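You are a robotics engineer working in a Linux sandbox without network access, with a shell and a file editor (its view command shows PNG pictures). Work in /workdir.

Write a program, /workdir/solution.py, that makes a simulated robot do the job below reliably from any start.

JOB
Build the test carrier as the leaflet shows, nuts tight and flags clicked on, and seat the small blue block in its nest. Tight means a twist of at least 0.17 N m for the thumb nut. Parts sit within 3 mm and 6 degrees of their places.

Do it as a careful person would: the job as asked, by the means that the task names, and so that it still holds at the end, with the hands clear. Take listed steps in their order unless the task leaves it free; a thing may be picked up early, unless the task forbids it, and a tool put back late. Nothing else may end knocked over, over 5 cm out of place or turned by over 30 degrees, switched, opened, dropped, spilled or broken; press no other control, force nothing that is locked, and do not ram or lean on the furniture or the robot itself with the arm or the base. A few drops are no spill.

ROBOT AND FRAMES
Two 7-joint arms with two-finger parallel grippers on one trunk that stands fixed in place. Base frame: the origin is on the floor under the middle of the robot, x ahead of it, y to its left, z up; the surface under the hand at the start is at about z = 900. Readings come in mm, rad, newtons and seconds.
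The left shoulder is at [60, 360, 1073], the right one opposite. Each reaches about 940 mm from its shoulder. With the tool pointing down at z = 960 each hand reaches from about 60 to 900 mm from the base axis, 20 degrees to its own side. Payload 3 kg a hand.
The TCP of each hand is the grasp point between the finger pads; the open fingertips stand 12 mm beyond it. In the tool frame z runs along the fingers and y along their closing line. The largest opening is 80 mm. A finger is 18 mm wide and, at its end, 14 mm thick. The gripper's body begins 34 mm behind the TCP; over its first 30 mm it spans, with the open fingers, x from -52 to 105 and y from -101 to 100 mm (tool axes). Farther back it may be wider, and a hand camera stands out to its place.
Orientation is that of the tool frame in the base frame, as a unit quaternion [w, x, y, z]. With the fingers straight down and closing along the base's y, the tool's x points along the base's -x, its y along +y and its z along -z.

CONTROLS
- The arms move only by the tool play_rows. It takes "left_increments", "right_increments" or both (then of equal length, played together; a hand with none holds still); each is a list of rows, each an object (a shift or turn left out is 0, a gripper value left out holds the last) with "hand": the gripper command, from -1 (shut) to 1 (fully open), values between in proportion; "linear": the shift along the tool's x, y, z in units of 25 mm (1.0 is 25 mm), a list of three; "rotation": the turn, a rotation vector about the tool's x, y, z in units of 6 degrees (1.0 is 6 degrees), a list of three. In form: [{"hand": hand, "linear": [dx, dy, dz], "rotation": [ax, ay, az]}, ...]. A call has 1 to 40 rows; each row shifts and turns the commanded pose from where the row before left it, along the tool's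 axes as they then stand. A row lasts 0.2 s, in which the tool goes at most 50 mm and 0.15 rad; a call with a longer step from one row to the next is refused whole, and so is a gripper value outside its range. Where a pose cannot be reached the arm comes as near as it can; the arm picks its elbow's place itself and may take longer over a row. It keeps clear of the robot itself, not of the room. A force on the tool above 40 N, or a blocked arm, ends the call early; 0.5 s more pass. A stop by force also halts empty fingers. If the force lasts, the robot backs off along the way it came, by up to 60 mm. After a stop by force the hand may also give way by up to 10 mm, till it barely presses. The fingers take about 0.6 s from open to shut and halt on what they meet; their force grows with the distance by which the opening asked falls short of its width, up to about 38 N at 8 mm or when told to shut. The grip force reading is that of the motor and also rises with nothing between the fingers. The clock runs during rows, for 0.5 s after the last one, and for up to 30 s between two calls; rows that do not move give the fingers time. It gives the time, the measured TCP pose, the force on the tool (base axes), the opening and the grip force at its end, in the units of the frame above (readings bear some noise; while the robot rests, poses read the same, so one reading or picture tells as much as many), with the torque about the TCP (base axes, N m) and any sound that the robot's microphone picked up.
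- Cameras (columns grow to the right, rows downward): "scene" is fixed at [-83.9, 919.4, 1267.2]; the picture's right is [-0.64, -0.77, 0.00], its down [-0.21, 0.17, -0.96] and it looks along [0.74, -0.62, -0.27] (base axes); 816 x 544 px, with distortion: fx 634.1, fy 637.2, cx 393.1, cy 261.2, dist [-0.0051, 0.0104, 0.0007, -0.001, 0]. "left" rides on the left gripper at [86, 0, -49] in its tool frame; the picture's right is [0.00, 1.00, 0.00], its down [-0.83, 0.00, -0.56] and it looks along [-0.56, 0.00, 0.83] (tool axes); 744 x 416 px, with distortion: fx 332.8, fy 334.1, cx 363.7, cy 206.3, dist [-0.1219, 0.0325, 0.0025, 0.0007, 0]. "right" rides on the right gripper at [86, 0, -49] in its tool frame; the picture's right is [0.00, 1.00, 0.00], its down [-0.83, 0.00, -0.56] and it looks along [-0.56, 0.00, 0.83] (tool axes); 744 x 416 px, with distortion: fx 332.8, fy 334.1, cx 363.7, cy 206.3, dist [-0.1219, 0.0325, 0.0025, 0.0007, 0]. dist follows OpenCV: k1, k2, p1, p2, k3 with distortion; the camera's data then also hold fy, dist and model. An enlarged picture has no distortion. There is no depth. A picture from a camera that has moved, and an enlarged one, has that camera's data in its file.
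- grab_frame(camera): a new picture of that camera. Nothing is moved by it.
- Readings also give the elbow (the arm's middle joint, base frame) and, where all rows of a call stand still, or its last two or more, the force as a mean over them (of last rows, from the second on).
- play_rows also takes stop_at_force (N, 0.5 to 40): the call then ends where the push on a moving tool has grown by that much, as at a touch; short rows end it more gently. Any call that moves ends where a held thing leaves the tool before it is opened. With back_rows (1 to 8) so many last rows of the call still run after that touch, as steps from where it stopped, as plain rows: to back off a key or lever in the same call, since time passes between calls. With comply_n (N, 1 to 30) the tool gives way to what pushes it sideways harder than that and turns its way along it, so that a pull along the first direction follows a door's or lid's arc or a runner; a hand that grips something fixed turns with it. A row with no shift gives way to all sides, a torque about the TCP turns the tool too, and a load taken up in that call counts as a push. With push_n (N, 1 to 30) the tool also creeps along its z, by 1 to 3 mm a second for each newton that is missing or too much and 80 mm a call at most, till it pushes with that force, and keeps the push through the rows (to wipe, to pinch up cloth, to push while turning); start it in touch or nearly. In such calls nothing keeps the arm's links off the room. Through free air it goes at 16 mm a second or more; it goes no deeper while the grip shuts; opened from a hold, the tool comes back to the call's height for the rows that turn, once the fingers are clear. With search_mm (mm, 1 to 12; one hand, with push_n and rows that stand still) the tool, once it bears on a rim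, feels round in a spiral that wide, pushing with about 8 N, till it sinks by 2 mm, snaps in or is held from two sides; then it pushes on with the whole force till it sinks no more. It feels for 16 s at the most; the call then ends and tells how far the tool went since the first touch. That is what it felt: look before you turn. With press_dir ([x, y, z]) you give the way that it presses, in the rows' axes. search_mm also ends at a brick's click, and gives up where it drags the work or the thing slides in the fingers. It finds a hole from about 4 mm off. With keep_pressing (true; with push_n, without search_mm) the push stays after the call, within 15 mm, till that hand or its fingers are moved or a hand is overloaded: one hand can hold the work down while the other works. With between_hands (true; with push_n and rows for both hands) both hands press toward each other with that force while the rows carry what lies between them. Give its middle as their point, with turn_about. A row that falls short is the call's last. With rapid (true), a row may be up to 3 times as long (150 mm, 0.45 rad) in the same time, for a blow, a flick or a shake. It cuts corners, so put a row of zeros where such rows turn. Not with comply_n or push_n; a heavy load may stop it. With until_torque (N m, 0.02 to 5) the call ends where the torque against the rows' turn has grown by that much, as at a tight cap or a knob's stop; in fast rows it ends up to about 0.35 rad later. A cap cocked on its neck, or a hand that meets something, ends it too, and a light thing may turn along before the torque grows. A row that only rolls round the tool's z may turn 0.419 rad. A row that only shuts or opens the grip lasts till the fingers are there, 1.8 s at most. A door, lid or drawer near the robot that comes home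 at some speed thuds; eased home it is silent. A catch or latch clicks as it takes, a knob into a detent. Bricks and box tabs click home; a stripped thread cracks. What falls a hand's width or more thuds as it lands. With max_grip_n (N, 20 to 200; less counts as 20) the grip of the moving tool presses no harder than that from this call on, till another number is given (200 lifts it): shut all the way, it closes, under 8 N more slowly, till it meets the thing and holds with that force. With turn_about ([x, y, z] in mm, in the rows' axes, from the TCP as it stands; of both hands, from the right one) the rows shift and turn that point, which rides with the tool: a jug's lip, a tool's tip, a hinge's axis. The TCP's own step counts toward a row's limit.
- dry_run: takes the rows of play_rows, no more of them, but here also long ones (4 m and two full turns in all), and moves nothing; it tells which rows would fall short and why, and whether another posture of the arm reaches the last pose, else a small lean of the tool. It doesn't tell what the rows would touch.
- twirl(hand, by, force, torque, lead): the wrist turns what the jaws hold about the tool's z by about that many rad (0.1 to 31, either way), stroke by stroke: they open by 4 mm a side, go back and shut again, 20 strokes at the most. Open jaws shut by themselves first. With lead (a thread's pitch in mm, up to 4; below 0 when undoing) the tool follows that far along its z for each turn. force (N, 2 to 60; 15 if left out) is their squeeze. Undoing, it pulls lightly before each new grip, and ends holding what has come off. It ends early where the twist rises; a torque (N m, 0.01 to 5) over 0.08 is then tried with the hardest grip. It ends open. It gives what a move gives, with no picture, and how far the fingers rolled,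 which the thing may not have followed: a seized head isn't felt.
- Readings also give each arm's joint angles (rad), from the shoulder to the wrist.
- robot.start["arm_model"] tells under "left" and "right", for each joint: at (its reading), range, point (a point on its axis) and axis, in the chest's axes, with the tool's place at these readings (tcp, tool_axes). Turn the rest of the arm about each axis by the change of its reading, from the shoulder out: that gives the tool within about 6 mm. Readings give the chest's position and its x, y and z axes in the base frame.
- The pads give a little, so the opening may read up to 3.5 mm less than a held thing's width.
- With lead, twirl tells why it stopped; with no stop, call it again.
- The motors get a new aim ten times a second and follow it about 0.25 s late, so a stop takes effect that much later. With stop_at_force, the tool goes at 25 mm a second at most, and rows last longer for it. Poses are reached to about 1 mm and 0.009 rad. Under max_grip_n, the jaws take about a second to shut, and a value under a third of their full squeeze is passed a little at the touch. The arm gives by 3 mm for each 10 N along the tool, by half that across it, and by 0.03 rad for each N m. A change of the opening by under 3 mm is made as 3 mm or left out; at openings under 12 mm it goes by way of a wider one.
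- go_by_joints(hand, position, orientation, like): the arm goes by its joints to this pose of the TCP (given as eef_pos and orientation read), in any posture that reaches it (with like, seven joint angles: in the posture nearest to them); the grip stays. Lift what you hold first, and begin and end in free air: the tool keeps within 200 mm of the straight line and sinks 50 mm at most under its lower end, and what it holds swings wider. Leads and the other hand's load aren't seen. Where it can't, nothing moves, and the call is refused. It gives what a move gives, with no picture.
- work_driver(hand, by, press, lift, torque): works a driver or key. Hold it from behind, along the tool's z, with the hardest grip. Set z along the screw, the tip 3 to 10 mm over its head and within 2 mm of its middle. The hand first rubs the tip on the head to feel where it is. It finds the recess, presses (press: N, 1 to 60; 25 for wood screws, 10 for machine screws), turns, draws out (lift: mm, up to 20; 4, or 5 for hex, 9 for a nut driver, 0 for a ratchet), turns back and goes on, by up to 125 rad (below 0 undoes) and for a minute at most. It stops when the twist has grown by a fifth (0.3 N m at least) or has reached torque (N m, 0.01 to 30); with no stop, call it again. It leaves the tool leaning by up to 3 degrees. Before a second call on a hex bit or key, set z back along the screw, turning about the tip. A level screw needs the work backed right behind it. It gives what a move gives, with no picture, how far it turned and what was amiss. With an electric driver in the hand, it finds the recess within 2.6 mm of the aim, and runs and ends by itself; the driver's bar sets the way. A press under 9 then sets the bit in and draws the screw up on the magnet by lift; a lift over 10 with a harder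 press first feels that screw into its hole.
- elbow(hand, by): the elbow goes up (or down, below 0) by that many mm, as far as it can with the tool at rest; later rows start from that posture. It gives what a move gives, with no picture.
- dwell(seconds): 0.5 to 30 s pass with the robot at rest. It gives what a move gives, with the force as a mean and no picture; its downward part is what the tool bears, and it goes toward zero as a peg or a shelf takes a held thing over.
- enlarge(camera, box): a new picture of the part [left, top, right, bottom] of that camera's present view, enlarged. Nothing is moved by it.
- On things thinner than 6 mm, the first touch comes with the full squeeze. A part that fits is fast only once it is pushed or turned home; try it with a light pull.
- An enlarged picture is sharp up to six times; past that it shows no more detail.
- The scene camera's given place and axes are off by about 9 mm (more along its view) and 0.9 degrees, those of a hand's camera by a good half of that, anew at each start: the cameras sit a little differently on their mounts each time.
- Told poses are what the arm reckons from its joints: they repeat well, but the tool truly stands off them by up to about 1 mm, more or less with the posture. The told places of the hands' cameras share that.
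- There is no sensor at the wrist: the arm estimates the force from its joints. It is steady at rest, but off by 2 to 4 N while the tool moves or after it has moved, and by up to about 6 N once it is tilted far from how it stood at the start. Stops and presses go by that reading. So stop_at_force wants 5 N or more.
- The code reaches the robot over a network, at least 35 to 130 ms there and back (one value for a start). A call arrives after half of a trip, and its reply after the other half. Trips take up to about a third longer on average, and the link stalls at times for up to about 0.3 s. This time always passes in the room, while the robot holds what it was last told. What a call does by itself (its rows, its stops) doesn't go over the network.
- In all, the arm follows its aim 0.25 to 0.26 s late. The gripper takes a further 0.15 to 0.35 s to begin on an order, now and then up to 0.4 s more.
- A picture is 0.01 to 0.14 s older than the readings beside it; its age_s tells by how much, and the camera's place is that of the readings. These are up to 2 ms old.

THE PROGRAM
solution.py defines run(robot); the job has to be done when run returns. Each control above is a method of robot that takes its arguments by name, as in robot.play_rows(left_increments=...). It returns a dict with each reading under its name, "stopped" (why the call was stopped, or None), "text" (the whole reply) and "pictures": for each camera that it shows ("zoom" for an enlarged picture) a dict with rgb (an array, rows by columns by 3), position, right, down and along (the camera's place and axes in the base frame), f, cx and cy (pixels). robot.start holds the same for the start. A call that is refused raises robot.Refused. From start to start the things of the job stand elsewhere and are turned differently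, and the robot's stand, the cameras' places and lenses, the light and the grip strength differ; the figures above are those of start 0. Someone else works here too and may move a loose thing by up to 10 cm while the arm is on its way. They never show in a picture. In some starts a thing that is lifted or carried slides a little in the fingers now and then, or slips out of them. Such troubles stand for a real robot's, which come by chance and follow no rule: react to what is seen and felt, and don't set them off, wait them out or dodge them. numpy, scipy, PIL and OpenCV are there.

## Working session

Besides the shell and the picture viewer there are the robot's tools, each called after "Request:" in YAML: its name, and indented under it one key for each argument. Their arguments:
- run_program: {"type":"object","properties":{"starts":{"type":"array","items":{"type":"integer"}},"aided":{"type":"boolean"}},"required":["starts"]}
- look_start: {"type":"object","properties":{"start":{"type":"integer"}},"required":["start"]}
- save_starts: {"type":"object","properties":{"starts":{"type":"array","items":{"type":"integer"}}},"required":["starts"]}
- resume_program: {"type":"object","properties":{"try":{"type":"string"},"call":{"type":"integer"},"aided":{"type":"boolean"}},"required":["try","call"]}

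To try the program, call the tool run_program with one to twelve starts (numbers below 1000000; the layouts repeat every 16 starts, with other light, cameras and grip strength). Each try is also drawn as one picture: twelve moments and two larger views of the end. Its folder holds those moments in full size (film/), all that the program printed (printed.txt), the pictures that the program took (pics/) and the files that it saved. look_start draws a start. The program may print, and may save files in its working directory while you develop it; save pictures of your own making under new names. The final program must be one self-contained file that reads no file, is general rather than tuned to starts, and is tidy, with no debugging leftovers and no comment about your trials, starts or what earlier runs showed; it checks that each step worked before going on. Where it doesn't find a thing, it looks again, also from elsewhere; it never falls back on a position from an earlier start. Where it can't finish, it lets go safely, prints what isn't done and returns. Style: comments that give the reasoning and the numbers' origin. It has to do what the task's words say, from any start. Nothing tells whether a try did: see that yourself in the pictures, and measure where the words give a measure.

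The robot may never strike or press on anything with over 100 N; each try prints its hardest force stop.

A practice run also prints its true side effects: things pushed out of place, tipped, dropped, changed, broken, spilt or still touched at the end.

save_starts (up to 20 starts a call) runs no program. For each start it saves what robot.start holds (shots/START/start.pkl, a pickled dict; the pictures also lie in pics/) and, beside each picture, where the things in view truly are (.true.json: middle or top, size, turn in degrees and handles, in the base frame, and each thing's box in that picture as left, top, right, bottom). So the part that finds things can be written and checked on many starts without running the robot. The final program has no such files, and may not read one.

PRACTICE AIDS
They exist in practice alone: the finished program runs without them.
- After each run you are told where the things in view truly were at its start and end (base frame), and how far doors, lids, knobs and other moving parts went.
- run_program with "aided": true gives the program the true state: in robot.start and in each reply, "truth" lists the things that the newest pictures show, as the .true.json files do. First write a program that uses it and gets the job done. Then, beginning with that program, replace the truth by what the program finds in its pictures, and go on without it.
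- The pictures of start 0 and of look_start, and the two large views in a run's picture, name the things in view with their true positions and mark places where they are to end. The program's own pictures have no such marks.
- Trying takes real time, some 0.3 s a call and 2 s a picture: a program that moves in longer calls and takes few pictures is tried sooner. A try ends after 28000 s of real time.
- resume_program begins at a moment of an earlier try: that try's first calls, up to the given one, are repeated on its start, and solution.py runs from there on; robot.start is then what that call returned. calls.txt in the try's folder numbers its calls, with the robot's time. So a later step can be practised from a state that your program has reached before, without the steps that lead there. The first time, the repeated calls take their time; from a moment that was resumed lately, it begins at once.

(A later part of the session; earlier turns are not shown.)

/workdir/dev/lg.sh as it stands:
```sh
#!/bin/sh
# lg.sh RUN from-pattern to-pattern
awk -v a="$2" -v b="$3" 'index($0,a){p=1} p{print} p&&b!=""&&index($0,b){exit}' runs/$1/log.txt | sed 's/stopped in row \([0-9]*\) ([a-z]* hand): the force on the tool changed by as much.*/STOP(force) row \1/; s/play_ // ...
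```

```bash
cd /workdir; W=230 dev/lg.sh 021_start37 "> pick bracket" "" | grep -v "fit v.* \(jig\|leaflet\|cup\|spirit\|spacer\|flag\|block\)" | head -60
```

```text
> pick bracket [82 real, 18 cpu]
> choose_grasp bracket [82 real, 18 cpu]
 grasp right yaw 0 bends [16.5 0. -0.1 13.4 0. 0. -27.8] room 5.9 cost 35.2
 #26 t66 l n17 hand80 [340.1 519.5 1251.4 15.5 -0.1 0.2] F [0.1, 1.6, 0.2] w 80.0 (15s) 
 #27 t71 r n22 hand43 [651.9 176. 1008.5 -85.3 -0.2 13.2] F [-1.4, 0.7, 0.0] w 42.9 (5s) 
 #28 look 10 right
 fit v10 0.85 bracket [630.5 208.8 913. 1.6 0. -0. ] ERR [0.5 -0.2 0.5] yaw -0.4 tt 0;
 #29 t73 r n3 hand43 [641.6 176.5 1008.2 -86.4 0.1 12.9] F [-1.7, 1.0, 0.0] w 42.9 (2s) 
 #30 t77 r n19 stop10 [641.4 205. 937.2 -87.9 0.1 12.7] F [-1.2, 0.9, 0.0] w 42.9 (3s) 
 #31 look 11 right
 fit v11 0.94 bracket [630. 208.7 913. 1.6 0. -0. ] ERR [-0. -0.3 0.5] yaw -0.4 tt 0;
 #32 t78 r n3 [636.7 206.8 940.3 -87.7 -0.1 13.2] F [-1.3, 1.2, -0.2] w 42.9 (1s) 
 #33 t80 r n4 stop10 [636.8 206.9 923.8 -87.7 -0.1 13.2] F [-0.4, 0.0, 0.2] w 42.9 (1s) 
 #34 t81 r n1 hand0 [636.8 206.9 923.9 -87.7 -0.1 13.2] F [-0.4, 0.0, 0.1] w 27.5 (2s) 
 #35 r play_rows RAISED a part has slipped out of the right hand [637.9 179. 991.5 -86.2 -0.2 13.3] w 16.3 stopped in row 19 (right hand): the held thing left the tool; the commanded pose is now the measured one
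 #36 t87 r n4 [637.7 178.8 1011.3 -86.2 -0.2 13.2] F [-1.8, 0.9, 0.2] w 0.0 (3s) 
!!! Setback: the bracket has not come along.
> relocate bracket [142 real, 27 cpu]
> search [142 real, 27 cpu]
 #37 t96 r n40 hand80 [608.5 38.3 1094.5 136.3 19.5 0.1] F [-2.7, 0.7, 0.1] w 80.0 (6s) 
 #38 t97 r n6 [642.8 190.1 1109.5 136.6 19.8 0.2] F [-1.6, 1.6, -0.9] w 80.0 (3s) 
 #39 look 12 right
 #40 t104 r n28 hand80 [603.4 88.3 1109.7 -9.5 0. 0.2] F [-0.9, 1.4, 1.2] w 80.0 (4s) 
 #41 look 13 right
 #42 t106 r n11 hand80 [537. 159.1 1110.1 -77.5 -0. 0.1] F [-1.1, 1.3, 0.1] w 80.0 (2s) 
 #43 look 14 right
 fit v12 0.26 bracket [629.4 258.4 900. 7. 0. -0. ] ; bracket [629.4 258.4 900. 7. 0. -0. ] ; bracket [629.4 258.4 900. 7. 0. -0. ] ;
 fit v12 0.41 bracket [554.7 273.9 900. 10.8 -0. -0. ] ; bracket [554.7 273.9 900. 10.8 -0. -0. ] ; bracket [554.7 273.9 900. 10.8 -0. -0. ] ;
 fit v12 0.34 bracket [563.2 248.3 900. 10.4 -0. -0. ] ; bracket [563.2 248.3 900. 10.4 -0. -0. ] ; bracket [563.2 248.3 900. 10.4 -0. -0. ] ;
 fit v12 0.25 bracket [633.9 305. 972. 7.2 -0. 0. ] ; bracket [633.9 305. 972. 7.2 -0. 0. ] ; bracket [633.9 305. 972. 7.2 -0. 0. ] ;
 fit v12 0.33 bracket [539.9 73.3 972. 83.7 -0. -0. ] ; bracket [539.9 73.3 972. 83.7 -0. -0. ] ; bracket [539.9 73.3 972. 83.7 -0. -0. ] ;
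 fit v12 0.38 bracket [439.9 132.3 972. 89.8 -0. -0. ] ; bracket [439.9 132.3 972. 89.8 -0. -0. ] ; bracket [439.9 132.3 972. 89.8 -0. -0. ] ;
 fit v12 0.45 bracket [612.3 329.3 913. 7. -0. -0. ] ; bracket [612.3 329.3 913. 7. -0. -0. ] ; bracket [612.3 329.3 913. 7. -0. -0. ] ;
 fit v12 0.31 bracket [625.9 189.9 913. 175.1 -0. 0. ] ; bracket [625.9 189.9 913. 175.1 -0. 0. ] ; bracket [625.9 189.9 913. 175.1 -0. 0. ] ;
 fit v12 0.25 bracket [457.6 135.3 913. 89.7 -0. -0. ] ; bracket [457.6 135.3 913. 89.7 -0. -0. ] ; bracket [457.6 135.3 913. 89.7 -0. -0. ] ;
 fit v12 0.35 bracket [537.5 54.4 954. 83.4 0. 0. ] ; bracket [537.5 54.4 954. 83.4 0. 0. ] ; bracket [537.5 54.4 954. 83.4 0. 0. ] ;
 fit v12 0.38 bracket [519.4 58.2 954. 83.2 -0. -0. ] ; bracket [519.4 58.2 954. 83.2 -0. -0. ] ; bracket [519.4 58.2 954. 83.2 -0. -0. ] ;
 fit v12 0.33 bracket [619.8 312.9 954. 8.8 -0. 0. ] ; bracket [619.8 312.9 954. 8.8 -0. 0. ] ; bracket [619.8 312.9 954. 8.8 -0. 0. ] ;
 fit v12 0.55 bracket [613.3 324.2 925. 6.8 0. -0. ] ; bracket [613.3 324.2 925. 6.8 0. -0. ] ; bracket [613.3 324.2 925. 6.8 0. -0. ] ;
 fit v12 0.39 bracket [612.2 69.2 925. 84.8 -0. -0. ] ; bracket [612.2 69.2 925. 84.8 -0. -0. ] ; bracket [612.2 69.2 925. 84.8 -0. -0. ] ;
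 fit v12 0.33 bracket [583. 109.2 925. 173. 0. 0. ] ; bracket [583. 109.2 925. 173. 0. 0. ] ; bracket [583. 109.2 925. 173. 0. 0. ] ;
 #44 t117 r n33 hand80 [533.8 251.2 1110. 97.6 19.8 0.1] F [-2.0, 0.2, -1.6] w 80.0 (7s) 
 #45 look 15 right
 #46 t121 r n16 hand80 [543.7 156.2 1109.8 13.4 -0.1 -0.2] F [-1.0, 1.1, 0.4] w 80.0 (3s) 
 #47 look 16 right
 #48 t124 r n11 hand80 [449. 183.2 1109.7 -54.5 0. -0.1] F [-0.6, 0.9, 0.7] w 80.0 (2s) 
 #49 look 17 right
 fit v15 0.34 bracket [629. 258.8 900. 6.6 0. -0. ] ; bracket [629. 258.8 900. 6.6 0. -0. ] ; bracket [629. 258.8 900. 6.6 0. -0. ] ;
 fit v15 0.47 bracket [340.1 137.4 900. 89.8 -0. -0. ] ; bracket [340.1 137.4 900. 89.8 -0. -0. ] ; bracket [340.1 137.4 900. 89.8 -0. -0. ] ;
 fit v15 0.51 bracket [340. 112.8 900. 89.8 -0. -0. ] ; bracket [340. 112.8 900. 89.8 -0. -0. ] ; bracket [340. 112.8 900. 89.8 -0. -0. ] ;
 fit v15 0.36 bracket [488.1 402.3 972. 90. 0. 0. ] ; bracket [488.1 402.3 972. 90. 0. 0. ] ; bracket [488.1 402.3 972. 90. 0. 0. ] ;
 fit v15 0.33 bracket [428. 136.3 972. 89.8 -0. 0. ] ; bracket [428. 136.3 972. 89.8 -0. 0. ] ; bracket [428. 136.3 972. 89.8 -0. 0. ] ;
 fit v15 0.26 bracket [487.9 324.4 972. 89.8 -0. -0. ] ; bracket [487.9 324.4 972. 89.8 -0. -0. ] ; bracket [487.9 324.4 972. 89.8 -0. -0. ] ;
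 fit v15 0.37 bracket [349.9 133.9 913. 88.2 -0. 0. ] ; bracket [349.9 133.9 913. 88.2 -0. 0. ] ; bracket [349.9 133.9 913. 88.2 -0. 0. ] ;
 fit v15 0.41 bracket [349.6 106. 913. 88.2 0. 0. ] ; bracket [349.6 106. 913. 88.2 0. 0. ] ; bracket [349.6 106. 913. 88.2 0. 0. ] ;
 fit v15 0.29 bracket [348.4 115.6 913. 89.9 -0. 0. ] ; bracket [348.4 115.6 913. 89.9 -0. 0. ] ; bracket [348.4 115.6 913. 89.9 -0. 0. ] ;
 fit v15 0.54 bracket [385.4 124.1 954. 89.7 -0. -0. ] ; bracket [385.4 124.1 954. 89.7 -0. -0. ] ; bracket [385.4 124.1 954. 89.7 -0. -0. ] ;
 fit v15 0.49 bracket [385.5 153.6 954. 89.9 -0. -0. ] ; bracket [385.5 153.6 954. 89.9 -0. -0. ] ; bracket [385.5 153.6 954. 89.9 -0. -0. ] ;
 fit v15 0.35 bracket [477.9 400.8 954. 89.9 -0. -0. ] ; bracket [477.9 400.8 954. 89.9 -0. -0. ] ; bracket [477.9 400.8 954. 89.9 -0. -0. ] ;
 fit v15 0.49 bracket [360.7 119.8 925. 89.9 0. 0. ] ; bracket [360.7 119.8 925. 89.9 0. 0. ] ; bracket [360.7 119.8 925. 89.9 0. 0. ] ;
```

```bash
cd /workdir; ls; wc -l src/*; cat src/10_base* src/20_shapes*
```

```text
__pycache__
build.sh
dev
lay.py
pics
runs
shots
solution.py
src
start0
  144 src/10_base.py
  199 src/20_shapes.py
  290 src/30_vision.py
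  220 src/40_arm.py
  297 src/50_plan.py
  234 src/60_bench.py
  399 src/70_job.py
 1783 total
"""Builds the leaflet's test carrier on the belt jig and seats the blue block in its nest.

Every thing on the counter is known by its shape alone. The hand cameras survey the counter,
and the shapes are found and fitted in their pictures. For each part the program then plans a
grasp that keeps the hand clear, looks again from close by, lifts the part, measures how it sits
in the fingers and where it has to go, lowers it by feel and checks the result in a new picture.

Lengths are in mm and angles in degrees, unless noted. A pose is a 4 x 4 matrix.
"""
import contextlib
import functools
import itertools
from typing import NamedTuple

import cv2
import numpy as np
from scipy.ndimage import distance_transform_edt, gaussian_filter1d, maximum_filter
from scipy.spatial import KDTree
from scipy.spatial.transform import Rotation

COUNTER = 900.0   # height of the work surface


class Trouble(Exception):
    """A step has not worked; the text says what was seen or felt."""


class Slip(Trouble):
    """A part has left the fingers."""


# ------------------------------------------------------------------------------------ geometry

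def shift(x=0.0, y=0.0, z=0.0):
    pose = np.eye(4)
    pose[:3, 3] = x, y, z
    return pose


def turn(axis, angle):
    i, j = {'x': (1, 2), 'y': (2, 0), 'z': (0, 1)}[axis]
    pose = np.eye(4)
    pose[i, i] = pose[j, j] = np.cos(np.radians(angle))
    pose[j, i] = np.sin(np.radians(angle))
    pose[i, j] = -pose[j, i]
    return pose


def twist(step):
    """The pose of a small shift (first three entries) and rotation vector (last three, rad)."""
    pose = shift(*step[:3])
    pose[:3, :3] = Rotation.from_rotvec(step[3:]).as_matrix()
    return pose


def inverse(pose):
    back = np.eye(4)
    back[:3, :3] = pose[:3, :3].T
    back[:3, 3] = -pose[:3, 3] @ pose[:3, :3]
    return back


def apply(pose, points):
    return np.asarray(points, float) @ pose[:3, :3].T + pose[:3, 3]


def unit(vectors):
    return vectors / np.maximum(np.linalg.norm(vectors, axis=-1, keepdims=True), 1e-9)


def heading(vector):
    return np.degrees(np.arctan2(vector[1], vector[0]))


def wrap(angle, period=360):
    return (angle + period / 2) % period - period / 2


def raised(pose, height):
    return shift(z=height) @ pose


def apart(a, b):
    """Distance between two poses as seen from above."""
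    return np.linalg.norm(a[:2, 3] - b[:2, 3])


class Solid:
    """A box or a cylinder (about its z), given by the pose of its middle and its half sizes."""

    def __init__(self, pose, half, is_round=False):
        self.pose, self.half, self.is_round = pose, np.array(half, float), is_round
        self.back = inverse(pose)
        reach = np.abs(pose[:3, :3]) @ self.half[:, None]
        self.bounds = pose[:3, 3:] - reach, pose[:3, 3:] + reach

    def distance(self, points):
        """Distance of each point from the surface, negative inside."""
        local = np.abs(apply(self.back, points))
        if self.is_round:
            local = np.stack([np.hypot(local[:, 0], local[:, 1]), local[:, 2]], 1) - self.half[1:]
        else:
            local = local - self.half
        return np.linalg.norm(np.maximum(local, 0), axis=1) + np.minimum(local.max(1), 0)

    def lowest(self, pose):
        """Height of the lowest corner when the solid's owner is at this pose."""
        row = (pose @ self.pose)[2]
        return row[3] - np.abs(row[:3]) @ self.half

    def hides(self, points, eye, grow):
        """Which points the solid, grown by so much all round, hides from the eye."""
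        start, half = apply(self.back, points), self.half + grow
        ray = apply(self.back, eye) - start + 1e-9
        low, high = (-half - start) / ray, (half - start) / ray
        enter, leave = np.minimum(low, high).max(1), np.maximum(low, high).min(1)
        if self.is_round:
            square = (ray[:, :2] ** 2).sum(1)
            middle = -(ray[:, :2] * start[:, :2]).sum(1) / square
            chord = middle ** 2 - ((start[:, :2] ** 2).sum(1) - half[0] ** 2) / square
            chord = np.sqrt(np.maximum(chord, 0))
            enter, leave = np.maximum(enter, middle - chord), np.minimum(leave, middle + chord)
        return np.maximum(enter, 0) < np.minimum(leave, 1)

    def surface(self, step):
        """Points all over the surface, about a step apart."""
        ticks = [np.linspace(-h, h, int(np.ceil(2 * h / step)) + 1) for h in self.half]
        grid = np.stack(np.meshgrid(*ticks), -1).reshape(-1, 3)
        grid = grid[(np.abs(grid) >= self.half - 1e-6).any(1)]
        if self.is_round:
            grid[:, :2] = unit(grid[:, :2]) * np.abs(grid[:, :2]).max(1, keepdims=True)
        return apply(self.pose, grid)


def box(x, y, z, frame=np.eye(4)):
    """A box between the given pairs of limits."""
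    limits = np.array([x, y, z], float)
    return Solid(frame @ shift(*limits.mean(1)), np.ptp(limits, axis=1) / 2)


def cylinder(radius, z, x=0.0, y=0.0):
    return Solid(shift(x, y, np.mean(z)), (radius, radius, np.ptp(z) / 2), True)


# -------------------------------------------------------------------------------------- shapes
# Sizes were measured in close-up pictures of the parts. A shape's origin is the middle of its
# underside. An edge is a table with a row for each point: place, direction and kind.

STEP, DARK_LINE, FAR_SIDE = range(3)   # FAR_SIDE: a rounded rim, sharp only against what is behind


def line(start, end, count, kind=STEP):
    start, end = np.array(start, float), np.array(end, float)
    along = (np.arange(count)[:, None] + 0.5) / count
    return np.c_[start + along * (end - start), np.tile(unit(end - start), (count, 1)),
                 np.full(count, kind)]


def circle(radius, z, count, x=0.0, y=0.0, kind=STEP):
    angle = 2 * np.pi * (np.arange(count) + 0.5) / count
    cos, sin, one = np.cos(angle), np.sin(angle), np.ones(count)
    return np.c_[x + radius * cos, y + radius * sin, z * one, -sin, cos, 0 * one, kind * one]


def rectangle(half_x, half_y, z, step):
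    corners = [(half_x, half_y, z), (-half_x, half_y, z), (-half_x, -half_y, z), (half_x, -half_y, z)]
    return np.vstack([line(a, b, max(3, round(np.linalg.norm(np.subtract(a, b)) / step)))
                      for a, b in zip(corners, corners[1:] + corners[:1])])


class Shape:
    """solids: what takes up room and hides things. edges: what shows in a picture.
    columns: upright cylinders (radius, z, x, y), whose outline depends on the eye.
    period: the turn about z that brings the shape back onto itself, 0 for a round one."""

    def __init__(self, name, solids, edges, columns=(), period=0, paint=None, clear=False, step=3):
        self.name, self.solids, self.edges = name, solids, np.vstack(edges)
        self.columns, self.period, self.paint, self.clear = columns, period, paint, clear
        self.points = np.vstack([s.surface(step) for s in solids])
        self.radius = np.linalg.norm(self.points[:, :2], axis=1).max()
        self.height = self.points[:, 2].max()

    def stances(self):
        """The ways in which the shape can rest on something level. Flat shapes and the cube
        look the same either way up."""
        poses = [np.eye(4)]
        if self.columns and not self.period:
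            poses += [shift(z=self.radius) @ turn('y', 90) @ shift(z=-self.height / 2)]
            poses += [shift(z=self.height) @ turn('y', 180)] * (self.height > 2 * self.radius)
        return poses

    def hides(self, points, eye, grow):
        hidden = np.zeros(len(points), bool)
        for solid in () if self.clear else self.solids:
            hidden |= solid.hides(points, eye, grow)
        return hidden

    def seen_from(self, eye):
        """The edge points that an eye at this place (in the shape's frame) can see."""
        edges = [self.edges]
        for radius, z, x, y in self.columns:
            towards = eye[:2] - (x, y)
            spread = np.arccos(min(1.0, radius / np.linalg.norm(towards)))
            for angle in np.arctan2(towards[1], towards[0]) + np.array([spread, -spread]):
                foot = x + radius * np.cos(angle), y + radius * np.sin(angle)
                edges.append(line((*foot, z[0]), (*foot, z[1]), 7))
        edges = np.vstack(edges)
        facing = ((eye - edges[:, :3])[:, :2] * np.c_[edges[:, 4], -edges[:, 3]]).sum(1) > 0
        edges = edges[~(facing & (edges[:, 6] == FAR_SIDE))]
        # Edge points lie in the middle of their chamfers, a little inside the solids.
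        ray = unit(eye - edges[:, :3])
        return edges[~self.hides(edges[:, :3] + 1.5 * ray, eye, -0.6)]


SIDES = (1, -1)
STUD = 40.0        # the jig's studs and the puck's holes and pins lie this far off the middle
BELT = 23.0        # height of the pattern on the jig's belt
DECK = 24.0        # height of the belt's top, on which the carrier is built
STUD_TOP = 71.0
REST = 13.0        # bracket and washers wait on rests of this height

JIG = Shape(
    'jig',
    [box((-75, 75), (-50, 50), (0, DECK))] + [cylinder(3, (DECK, STUD_TOP), s * STUD) for s in SIDES],
    # The belt is a tan field of 13 slats between two side strips, with dark gaps.
    [line((x, -20, BELT), (x, 20, BELT), 5, DARK_LINE) for x in (np.arange(12) - 5.5) * 136 / 13]
    + [line((-62, s * 24.68, BELT), (62, s * 24.68, BELT), 14, DARK_LINE) for s in SIDES]
    + [rectangle(67.5, 34.36, BELT, 6)],
    period=180)

REST_BAR = Shape('bracket rest', [box((-50, 50), (-10, 10), (0, REST))], [rectangle(50, 10, REST, 6)],
                 period=180)

RAIL = Shape(   # it is known by the two washers on it
    'washer rail', [box((-42.5, 42.5), (-8, 8), (0, 4)), box((-42.5, 42.5), (-3.5, 3.5), (4, REST))],
    [rectangle(42.5, 8, 3, 6)] + [circle(r, REST + 2.8, n, s * 27) for s in SIDES for r, n in ((8.8, 24), (3.7, 10))],
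    period=180)

BRACKET = Shape(
    'bracket', [box((-54, 54), (-14, 14), (0, 5))],
    [rectangle(53.8, 13.8, 4.8, 4)] + [circle(3.6, 5, 12, s * STUD) for s in SIDES]
    + [line((s * 53.8, -13, 0.2), (s * 53.8, 13, 0.2), 6) for s in SIDES], period=180)

SPACER = Shape(
    'spacer', [cylinder(9, (0, 16))],
    [circle(8.7, 15.7, 28), circle(8.7, 0.3, 28), circle(3.9, 15.7, 12)], [(9, (1, 15), 0, 0)],
    paint='black')

PUCK = Shape(
    'puck',
    [cylinder(50, (0, 8))] + [cylinder(3, (8, 20), 0, s * STUD) for s in SIDES]
    + [box((-27.3, 27.3), (24, 27.3), (8, 24), turn('z', a)) for a in (0, 90, 180, 270)],
    [circle(49.8, 7.8, 56), rectangle(27.3, 27.3, 24, 4), rectangle(24.8, 24.8, 24, 4)]
    + [circle(3.6, 8, 12, s * STUD) for s in SIDES],
    [(3, (9, 19), 0, s * STUD) for s in SIDES], period=180)

WASHER = Shape('washer', [cylinder(9, (0, 3))], [circle(8.8, 2.8, 32), circle(8.8, 0.2, 32), circle(3.7, 2.8, 16)])

NUT = Shape(
    'thumb nut', [cylinder(7.5, (0, 14)), cylinder(12.3, (14, 27))],
    [circle(12, 26.8, 36), circle(12, 14.3, 36), circle(7.2, 0.3, 20), circle(3.8, 26.8, 12)],
    [(12.3, (15, 26), 0, 0), (7.5, (1, 13), 0, 0)], paint='brass')

FLAG = Shape(
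    'flag', [cylinder(7.5, (0, 24.4)), cylinder(6.6, (24.4, 25.6))],
    [circle(6.7, 25.2, 28, kind=FAR_SIDE), circle(7.3, 0.2, 28), circle(3.3, 0, 16)], [(7.5, (1, 23), 0, 0)],
    paint='orange')

BLOCK = Shape(
    'block', [box((-22.5, 22.5), (-22.5, 22.5), (0, 45))],
    [rectangle(22.2, 22.2, 44.7, 4), rectangle(22.2, 22.2, 0.3, 6)]
    + [line((x, y, 2), (x, y, 43), 6) for x in (-22.2, 22.2) for y in (-22.2, 22.2)],
    period=90, paint='blue')

# The bar's things that stand higher than the hand's body does when it grasps a part.
CUP = Shape('cup', [cylinder(41, (0, 75))], [circle(40.5, 75, 60)], clear=True, step=4)
MEASURE = Shape('spirit measure', [cylinder(22, (0, 88))], [circle(21.5, 88, 40)])


def leaflet():
    """A board of 420 x 300 that leans back at 62 degrees on a flat foot and a prop, printed with a grid."""
    face = shift(y=-94) @ turn('x', 62)
    marks = [line((-200, v, 0), (200, v, 0), 40, DARK_LINE) for v in (8.5, 97.2, 185.5)]
    marks += [line((u, 100, 0), (u, 272, 0), 14, DARK_LINE) for u in (-201, -100.5, 0, 100.5, 201)]
    marks += [line((s * 210, 10, 0), (s * 210, 295, 0), 30) for s in SIDES]
    marks = np.vstack(marks)
    marks[:, :3], marks[:, 3:6] = apply(face, marks[:, :3]), marks[:, 3:6] @ face[:3, :3].T
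    solids = [box((-210, 210), (0, 300), (-4, 0), face), box((-128, 128), (0, 90), (0, 150))]
    foot = [line((s * 210, -94, 2), (s * 210, 96, 2), 40) for s in SIDES]
    return Shape('leaflet', solids, [marks] + foot, step=6)


LEAFLET = leaflet()


@functools.cache
def fingers(opening):
    """The fingers in the tool frame: a pad 18 wide and 14 thick, on a shank that flares outward."""
    solids, edges = [], []
    for s in SIDES:
        face = s * opening / 2
        solids += [box((-8.7, 8.7), (face, face + s * 14), (-5, 12)),
                   box((-10.5, 10.5), (face + s * 8, face + s * 21), (-15, -5)),
                   box((-10.5, 10.5), (face + s * 12, face + s * 27), (-34, -15))]
        # Three borders of the black pad: its rounded tip, its far corner and its seam with the shank.
        # They run so that the pad is on their left as the camera sees them.
        for start, end in (((7.83, 1.5, 11 - s / 10), (7.83, 8, 11 - s / 10)), ((-8.5, 7, -4.94), (-8.5, 1, -4.94)),
                           ((8.45, 9.4, 9), (8.45, 9.4, -4))):
            edges.append(line(*[(x, face + s * y, z) for x, y, z in (start, end)[::s]], 12))
    return Shape('fingers', solids, edges)


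class Thing:
    """A shape at a place: in the base frame, or in the frame of the thing that it sits on."""

    def __init__(self, shape, pose, on=None):
        self.shape, self.local, self.on = shape, pose, on

    @property
    def pose(self):
        return self.local if self.on is None else self.on.pose @ self.local

    def put(self, pose, on=None):
        self.local, self.on = pose if on is None else inverse(on.pose) @ pose, on

    def carriers(self):
        """The thing itself and all that it moves with."""
        return [self] + (self.on.carriers() if self.on else [])

    def points(self):
        return apply(self.pose, self.shape.points)

    def is_upright(self):
        return self.pose[2, 2] > 0.97   # within 14 degrees

    def overlaps(self, other):
        """Whether a good part of the thing would be inside the other one."""
        if apart(self.pose, other.pose) > self.shape.radius + other.shape.radius:
            return False
        points = apply(inverse(other.pose), self.points())
        return np.mean(np.min([solid.distance(points) for solid in other.shape.solids], 0) < -1.5) > 0.05
```

```bash
cd /workdir; cat src/30_vision*
```

```text
# -------------------------------------------------------------------------------------- seeing

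CAMERA_ELEVATION = 33   # of a hand's camera over the fingertips, with the fingers straight down


def nominal_mount():
    """A hand camera's pose in the tool frame as the robot's description gives it."""
    mount = shift(86, 0, -49)
    mount[:3, :3] = unit(np.array([[0, 1, 0], [-0.83, 0, -0.56], [-0.56, 0, 0.83]])).T
    return mount


class View:
    """An undistorted picture from a hand camera, with the tool's pose when it was taken."""

    def __init__(self, picture, tool, camera, opening):
        self.tool, self.camera = tool, camera
        self.fingers = Thing(fingers(round(opening, 1)), tool)
        self.lens = np.array([[picture['f'], 0, picture['cx']], [0, picture['f'], picture['cy']], [0, 0, 1]])
        self.image = cv2.GaussianBlur(picture['rgb'].astype(np.float32), (0, 0), 0.8) + 12   # never black

    @property
    def pose(self):
        return self.tool @ self.camera.local

    def project(self, points):
        """Pixels and depths of points of the base frame."""
        local = apply(inverse(self.pose), points) @ self.lens.T
        return local[:, :2] / np.maximum(local[:, 2:], 1e-3), local[:, 2]

    def rays(self, pixels):
        return np.c_[pixels, np.ones(len(pixels))] @ np.linalg.inv(self.lens).T @ self.pose[:3, :3].T

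    def hidden(self, points, things, grow):
        hidden = np.zeros(len(points), bool)
        for thing in things:
            back = inverse(thing.pose)
            hidden |= thing.shape.hides(apply(back, points), apply(back, self.pose[:3, 3]), grow)
        return hidden

    def visible_edges(self, thing, others):
        """Places, directions and kinds of those edge points of a thing that this picture shows."""
        pose = thing.pose
        edges = thing.shape.seen_from(apply(inverse(pose), self.pose[:3, 3]))
        points, along = apply(pose, edges[:, :3]), edges[:, 3:6] @ pose[:3, :3].T
        pixels, depth = self.project(points)
        shown = (depth > 20) & (pixels > 4).all(1) & (pixels < np.array(self.image.shape[1::-1]) - 5).all(1)
        shown &= np.linalg.norm(np.cross(unit(points - self.pose[:3, 3]), along), axis=1) > 0.15   # not end-on
        lifted = points + 2 * unit(self.pose[:3, 3] - points)   # clear of what the thing stands on
        shown &= ~self.hidden(lifted, [t for t in (self.fingers, *others) if t is not thing], 0.7)
        return points[shown], along[shown], edges[shown, 6]

    def sample(self, pixels):
        pixels = pixels.astype(np.float32)
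        return cv2.remap(self.image, pixels[..., 0], pixels[..., 1], cv2.INTER_LINEAR,
                         borderMode=cv2.BORDER_REPLICATE)

    def trace(self, points, along, kinds, reach):
        """Looks across each expected edge point, up to reach mm either way, for the real edge.
        Gives the normal of the plane through the eye and that edge, the size of a pixel there,
        and whether there is an edge at all."""
        pixels, depth = self.project(points)
        ahead = unit(self.project(points + 0.1 * along)[0] - pixels)
        across = np.c_[ahead[:, 1], -ahead[:, 0]]
        size = depth / self.lens[0, 0]
        span = max(2.5, reach / np.median(size))
        offsets = np.arange(-int(span) - 4, int(span) + 4.1, 0.5)
        spots = pixels[:, None] + across[:, None] * offsets[:, None]
        profile = np.mean([self.sample(spots + k * ahead[:, None]) for k in range(-2, 3)], 0)
        profile /= profile.mean((1, 2), keepdims=True)   # contrast counts, not the light's strength
        step = np.linalg.norm(np.gradient(profile, 0.5, axis=1), axis=2) / np.sqrt(3)
        width = max(1.5, 0.8 / np.median(size))
        ridge = gaussian_filter1d(profile.mean(2), width, axis=1, order=2) * 2 * width
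        response = np.where((kinds == DARK_LINE)[:, None], ridge, step)
        peaks = (response == maximum_filter(response, (1, 3))) & (np.abs(offsets) <= span)
        # The root lets a faint edge where it is expected win over a bold one farther off.
        best = (np.sqrt(np.maximum(response, 0)) * np.exp(-(offsets / span) ** 2) * peaks).argmax(1)
        best, rows = np.clip(best, 1, len(offsets) - 2), np.arange(len(points))
        before, peak, after = (response[rows, best + k] for k in (-1, 0, 1))
        found = offsets[best] + 0.25 * (before - after) / np.minimum(before - 2 * peak + after, -1e-9)
        is_edge = peaks[rows, best] & (peak > 0.012)   # about three times the pictures' grain
        return unit(np.cross(self.rays(pixels + found[:, None] * across), along)), size, is_edge


def fit(sightings, freedom, reaches, others=()):
    """Moves things and cameras till the things' edges lie on those in the pictures.

    sightings: pairs of a view and a thing in it. freedom: for each thing or camera that may move,
    how far it may be off along and about its own x, y and z. reaches: how far edges are looked
    for, in one round after another. Gives the share of the edge points that match in the end."""
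    loose = list(freedom)
    spread = np.concatenate([np.r_[freedom[t][:3], np.radians(freedom[t][3:])] for t in loose]) + 1e-6
    moved = np.zeros(len(spread))
    for reach in (*reaches, reaches[-1]):
        misses, slopes, sizes, expected = [], [], [], 0
        for view, thing in sightings:
            points, along, kinds = view.visible_edges(thing, others)
            if len(points) < 6:
                continue
            expected += len(points)
            normals, size, is_edge = view.trace(points, along, kinds, reach)
            points, normals = points[is_edge], normals[is_edge]
            slope = np.zeros((len(points), len(loose), 6))
            for mover, pose, sign in [(t, t.pose, 1) for t in thing.carriers()] + [(view.camera, view.pose, -1)]:
                if mover in freedom:
                    own = normals @ pose[:3, :3]
                    slope[:, loose.index(mover)] = sign * np.c_[own, np.cross(apply(inverse(pose), points), own)]
            misses.append(((points - view.pose[:3, 3]) * normals).sum(1))
            slopes.append(slope.reshape(len(points), len(spread)))
            sizes.append(size[is_edge])
        if expected < 12:
            return 0.0
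        miss, slope = np.concatenate(misses), np.vstack(slopes)
        noise = np.hypot(0.15, 0.35 * np.concatenate(sizes))   # the shape's own error and the picture's
        step = np.zeros(len(spread))
        for tolerance in (reach, reach / 2, reach / 4, reach / 8):
            weight = 1 / (1 + ((miss + slope @ step) / np.maximum(1.5 * noise, tolerance)) ** 2) ** 2
            weight /= 4 * noise ** 2   # neighbouring points err alike: about four count as one
            step = -np.linalg.solve((slope.T * weight) @ slope + np.diag(spread ** -2),
                                    (slope.T * weight) @ miss + moved / spread ** 2)
        moved += step
        for mover, change in zip(loose, step.reshape(-1, 6)):
            mover.local = mover.local @ twist(change)
    return np.sum(np.abs(miss + slope @ step) < 2.5 * noise) / expected


def settle(thing, views, others, reach=4.0):
    """Slides a thing that rests on something level into the place where the views show it."""
    frame = Thing(None, shift(*thing.pose[:3, 3]))
    thing.put(thing.pose, frame)
    freedom = {frame: (reach, reach, 0, 0, 0, 4)}
    match = fit([(view, thing) for view in views], freedom, (reach, reach * 0.6, reach * 0.35), others)
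    thing.put(thing.pose)
    return match


def find_fingers(views):
    """Corrects a camera's place on its mount by where it sees the hand's own fingers."""
    view = views[0]
    brightest = cv2.GaussianBlur(np.max([v.image.mean(2) for v in views], 0), (0, 0), 1.5)
    edges = view.fingers.shape.edges
    mount = view.camera.local
    inward = 1.2 * unit(np.cross(edges[:, :3] - mount[:3, 3], edges[:, 3:6]))
    errors = np.stack(np.meshgrid(*[np.arange(-15, 15.1, 1.25)] * 3), -1).reshape(-1, 1, 3)   # 3 sigma of the mount
    shades = []
    for side in SIDES:
        local = (apply(inverse(mount), edges[:, :3] + side * inward) - errors) @ view.lens.T
        pixels = (local[..., :2] / local[..., 2:]).astype(np.float32)
        shades.append(np.log(cv2.remap(brightest, pixels[..., 0], pixels[..., 1], cv2.INTER_LINEAR,
                                       borderMode=cv2.BORDER_REPLICATE)))
    view.camera.local = mount @ shift(*errors[np.clip(shades[1] - shades[0], -0.5, 0.5).mean(1).argmax(), 0])
    return fit([(v, v.fingers) for v in views], {view.camera: (3, 3, 3, 0.3, 0.3, 0.3)}, (2, 1, 0.6))


class Overhead:
    """Several views laid over one another as seen from straight above. For a chosen height, what
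    lies at that height falls on the same spot in all of them, and everything else is smeared."""
    CELL = 2   # mm

    def __init__(self, views, x, y, others):
        self.views, self.others, self.layers = views, others, {}
        self.corner = np.array([x[0], y[0]])
        self.size = int((x[1] - x[0]) / self.CELL), int((y[1] - y[0]) / self.CELL)
        self.cells = np.stack(np.meshgrid(*map(np.arange, self.size)), -1) * self.CELL + self.corner
        self.sources = [self.source(view) for view in views]

    def source(self, view):
        """The picture's logarithm, balanced to the pale counter, and where it shows the counter."""
        height, width = view.image.shape[:2]
        pixels = np.stack(np.meshgrid(np.arange(2, width, 4), np.arange(2, height, 4)), -1)
        rays, eye = view.rays(pixels.reshape(-1, 2)), view.pose[:3, 3]
        floor = eye + rays * (COUNTER + 10 - eye[2]) / np.minimum(rays[:, 2:], -1e-3)
        free = ~view.hidden(floor, [view.fingers], 3) & ~view.hidden(floor, self.others, 1)
        free = cv2.resize(free.reshape(pixels.shape[:2]).astype(np.float32), (width, height))
        image = np.log(view.image)
        flat = image[::4, ::4].reshape(-1, 3)
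        return image - np.median(flat[flat.sum(1) > np.median(flat.sum(1))], 0), free

    def layer(self, z):
        """At height z: the edges (their doubled direction as a complex number, so that light on
        dark counts like dark on light), the mean colour, and how many views show each cell."""
        if z not in self.layers:
            edges, colour, count = 0, 0, 0
            fine = (self.size[0] * self.CELL, self.size[1] * self.CELL)
            first = self.corner - (self.CELL - 1) / 2
            for view, (image, free) in zip(self.views, self.sources):
                plane = view.lens @ (inverse(view.pose) @ shift(*first, z))[:3, [0, 1, 3]]
                flags = cv2.INTER_LINEAR | cv2.WARP_INVERSE_MAP
                flat = cv2.warpPerspective(image, plane, fine, flags=flags, borderMode=cv2.BORDER_REPLICATE)
                shown = self.coarse(cv2.warpPerspective(free, plane, fine, flags=flags)) > 0.99
                dx, dy = (cv2.Sobel(flat, -1, *order, scale=1 / 8) for order in ((1, 0), (0, 1)))
                xx, yy, xy = (self.coarse(product).mean(2) for product in (dx * dx, dy * dy, dx * dy))
                # A step of 1.5 % per mm counts half: less is grain or a soft shadow.
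                edges = edges + shown * (yy - xx - 2j * xy) / (xx + yy + 0.015 ** 2)
                colour = colour + shown[..., None] * self.coarse(flat)
                count = count + shown
            self.layers[z] = edges / np.maximum(count, 1), colour / np.maximum(count, 1)[..., None], count
        return self.layers[z]

    def coarse(self, image):
        return cv2.resize(image, self.size, interpolation=cv2.INTER_AREA)

    def gather(self, image, points, weights):
        """For each cell, the weighted sum of the image at these offsets from it."""
        reach = int(np.abs(points).max() / self.CELL) + 2
        kernel = np.zeros((2 * reach + 1,) * 2, np.float32)
        column, row = (points / self.CELL + reach).T
        for up, right in itertools.product((0, 1), repeat=2):
            share = np.abs(1 - up - row % 1) * np.abs(1 - right - column % 1)
            np.add.at(kernel, (row.astype(int) + up, column.astype(int) + right), weights * share)
        return cv2.filter2D(image.astype(np.float32), -1, kernel, borderType=cv2.BORDER_CONSTANT)

    def edge_score(self, shape, stance):
        """How well the shape's level edges, as seen from above, match at each cell: up to 1."""
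        edges = shape.seen_from(apply(inverse(stance), (0.1, 0.1, 1e5)))
        points, along = apply(stance, edges[:, :3]), edges[:, 3:6] @ stance[:3, :3].T
        level = np.abs(along[:, 2]) < 0.01
        points, doubled = points[level], (along[level, 0] + 1j * along[level, 1]) ** 2
        heights, score = np.round(points[:, 2]), 0
        for z in np.unique(heights):
            field, here = self.layer(z)[0], heights == z
            score = score + self.gather(field.real, points[here, :2], doubled[here].real)
            score = score + self.gather(field.imag, points[here, :2], doubled[here].imag)
        return score / len(points)

    def paint_score(self, shape, stance):
        """How much more of the shape's colour there is in its place than round about: up to 1."""
        points = apply(stance, shape.points)
        red, green, blue = np.moveaxis(self.layer(np.round(points[:, 2].mean()))[1], -1, 0)
        paint = np.clip(PAINTS[shape.paint](red - green, green - blue, (red + green + blue) / 3), 0, 1)
        inner = points[:, :2] * 0.7
        outer = points[:, :2] + unit(points[:, :2]) * (8 + shape.height / 2)
        outer = outer[shape.solids[0].distance(apply(inverse(stance), np.c_[outer, points[:, 2]])) > 6]
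        return self.gather(paint, inner, 1 / len(inner)) - self.gather(paint, outer, 1 / len(outer))

    def candidates(self, shape, stance, yaws=None):
        """Poses of a shape that stands like stance, the likeliest first, each with its score."""
        if yaws is None:   # steps that move the shape's far points by less than two cells
            period = shape.period or (360 if abs(stance[2, 2]) < 0.5 else 1)
            yaws = np.arange(0, period, min(10, 200 / shape.radius))
        best, best_yaw = np.full(self.size[::-1], -9.0), np.zeros(self.size[::-1])
        for yaw in yaws:
            turned = turn('z', yaw) @ stance
            score = self.edge_score(shape, turned)
            if shape.paint:
                score = (score + self.paint_score(shape, turned)) / 2
            best_yaw[score > best] = yaw
            best = np.maximum(best, score)
        rows, columns = np.nonzero((best == maximum_filter(best, 9)) & (best > 0.25))
        order = np.argsort(-best[rows, columns])
        for cell in zip(rows[order], columns[order]):
            yield shift(*self.cells[cell]) @ turn('z', best_yaw[cell]) @ stance, best[cell]

    def bare_spots(self, things):
        """Places on the counter, 30 mm apart, each with its distance from the counter's edge, the
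        drip trays and all else that is not plain and pale. Among these things there is only counter."""
        edges, colour, count = self.layer(COUNTER)
        bare = np.uint8((np.abs(colour).max(2) < 0.3) & (np.abs(edges) < 0.35) & (count > 0))
        places = np.int32([(thing.pose[:2, 3] - self.corner) / self.CELL for thing in things])
        cv2.fillConvexPoly(bare, cv2.convexHull(places), 1)
        distance = distance_transform_edt(np.pad(bare, 1))[1:-1, 1:-1] * self.CELL
        return np.dstack([self.cells, distance])[::15, ::15].reshape(-1, 3)

    def find(self, shape, count, known, stances=None, yaws=None, least=1.15):
        """Up to count things of this shape that stand in none of the known things. Each is judged
        by its score and the share of its edges that match; real parts get 1.3 to 1.8 in all."""
        found = []
        for stance in stances or [shift(z=COUNTER)]:
            guesses = ((Thing(shape, pose), score) for pose, score in self.candidates(shape, stance, yaws))
            free = (guess for guess in guesses if not any(guess[0].overlaps(t) for t in known))
            for thing, score in itertools.islice(free, count + 2):
                reach = max(4.0, shape.radius / 30)
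                found.append((score + settle(thing, self.views, known, reach), thing))
        things = []
        for worth, thing in sorted(found, key=lambda entry: -entry[0]):
            if worth >= least and not any(thing.overlaps(t) or apart(thing.pose, t.pose) < 10 for t in things):
                things.append(thing)
        return things[:count]


# How surely a colour is a part's, from the logarithms of red over green, green over blue and the
# brightness, all against the counter's. The limits lie midway between the parts' colours.
PAINTS = {
    'orange': lambda rg, gb, light: np.minimum((rg - 0.25) / 0.15, (gb - 0.2) / 0.2),
    'brass': lambda rg, gb, light: np.minimum((0.4 - rg) / 0.1, (gb - 0.2) / 0.25),
    'blue': lambda rg, gb, light: (-rg - 0.35) / 0.25,
    'black': lambda rg, gb, light: np.minimum((-light - 0.4) / 0.4, (0.45 - np.hypot(rg, gb)) / 0.2),
}
```

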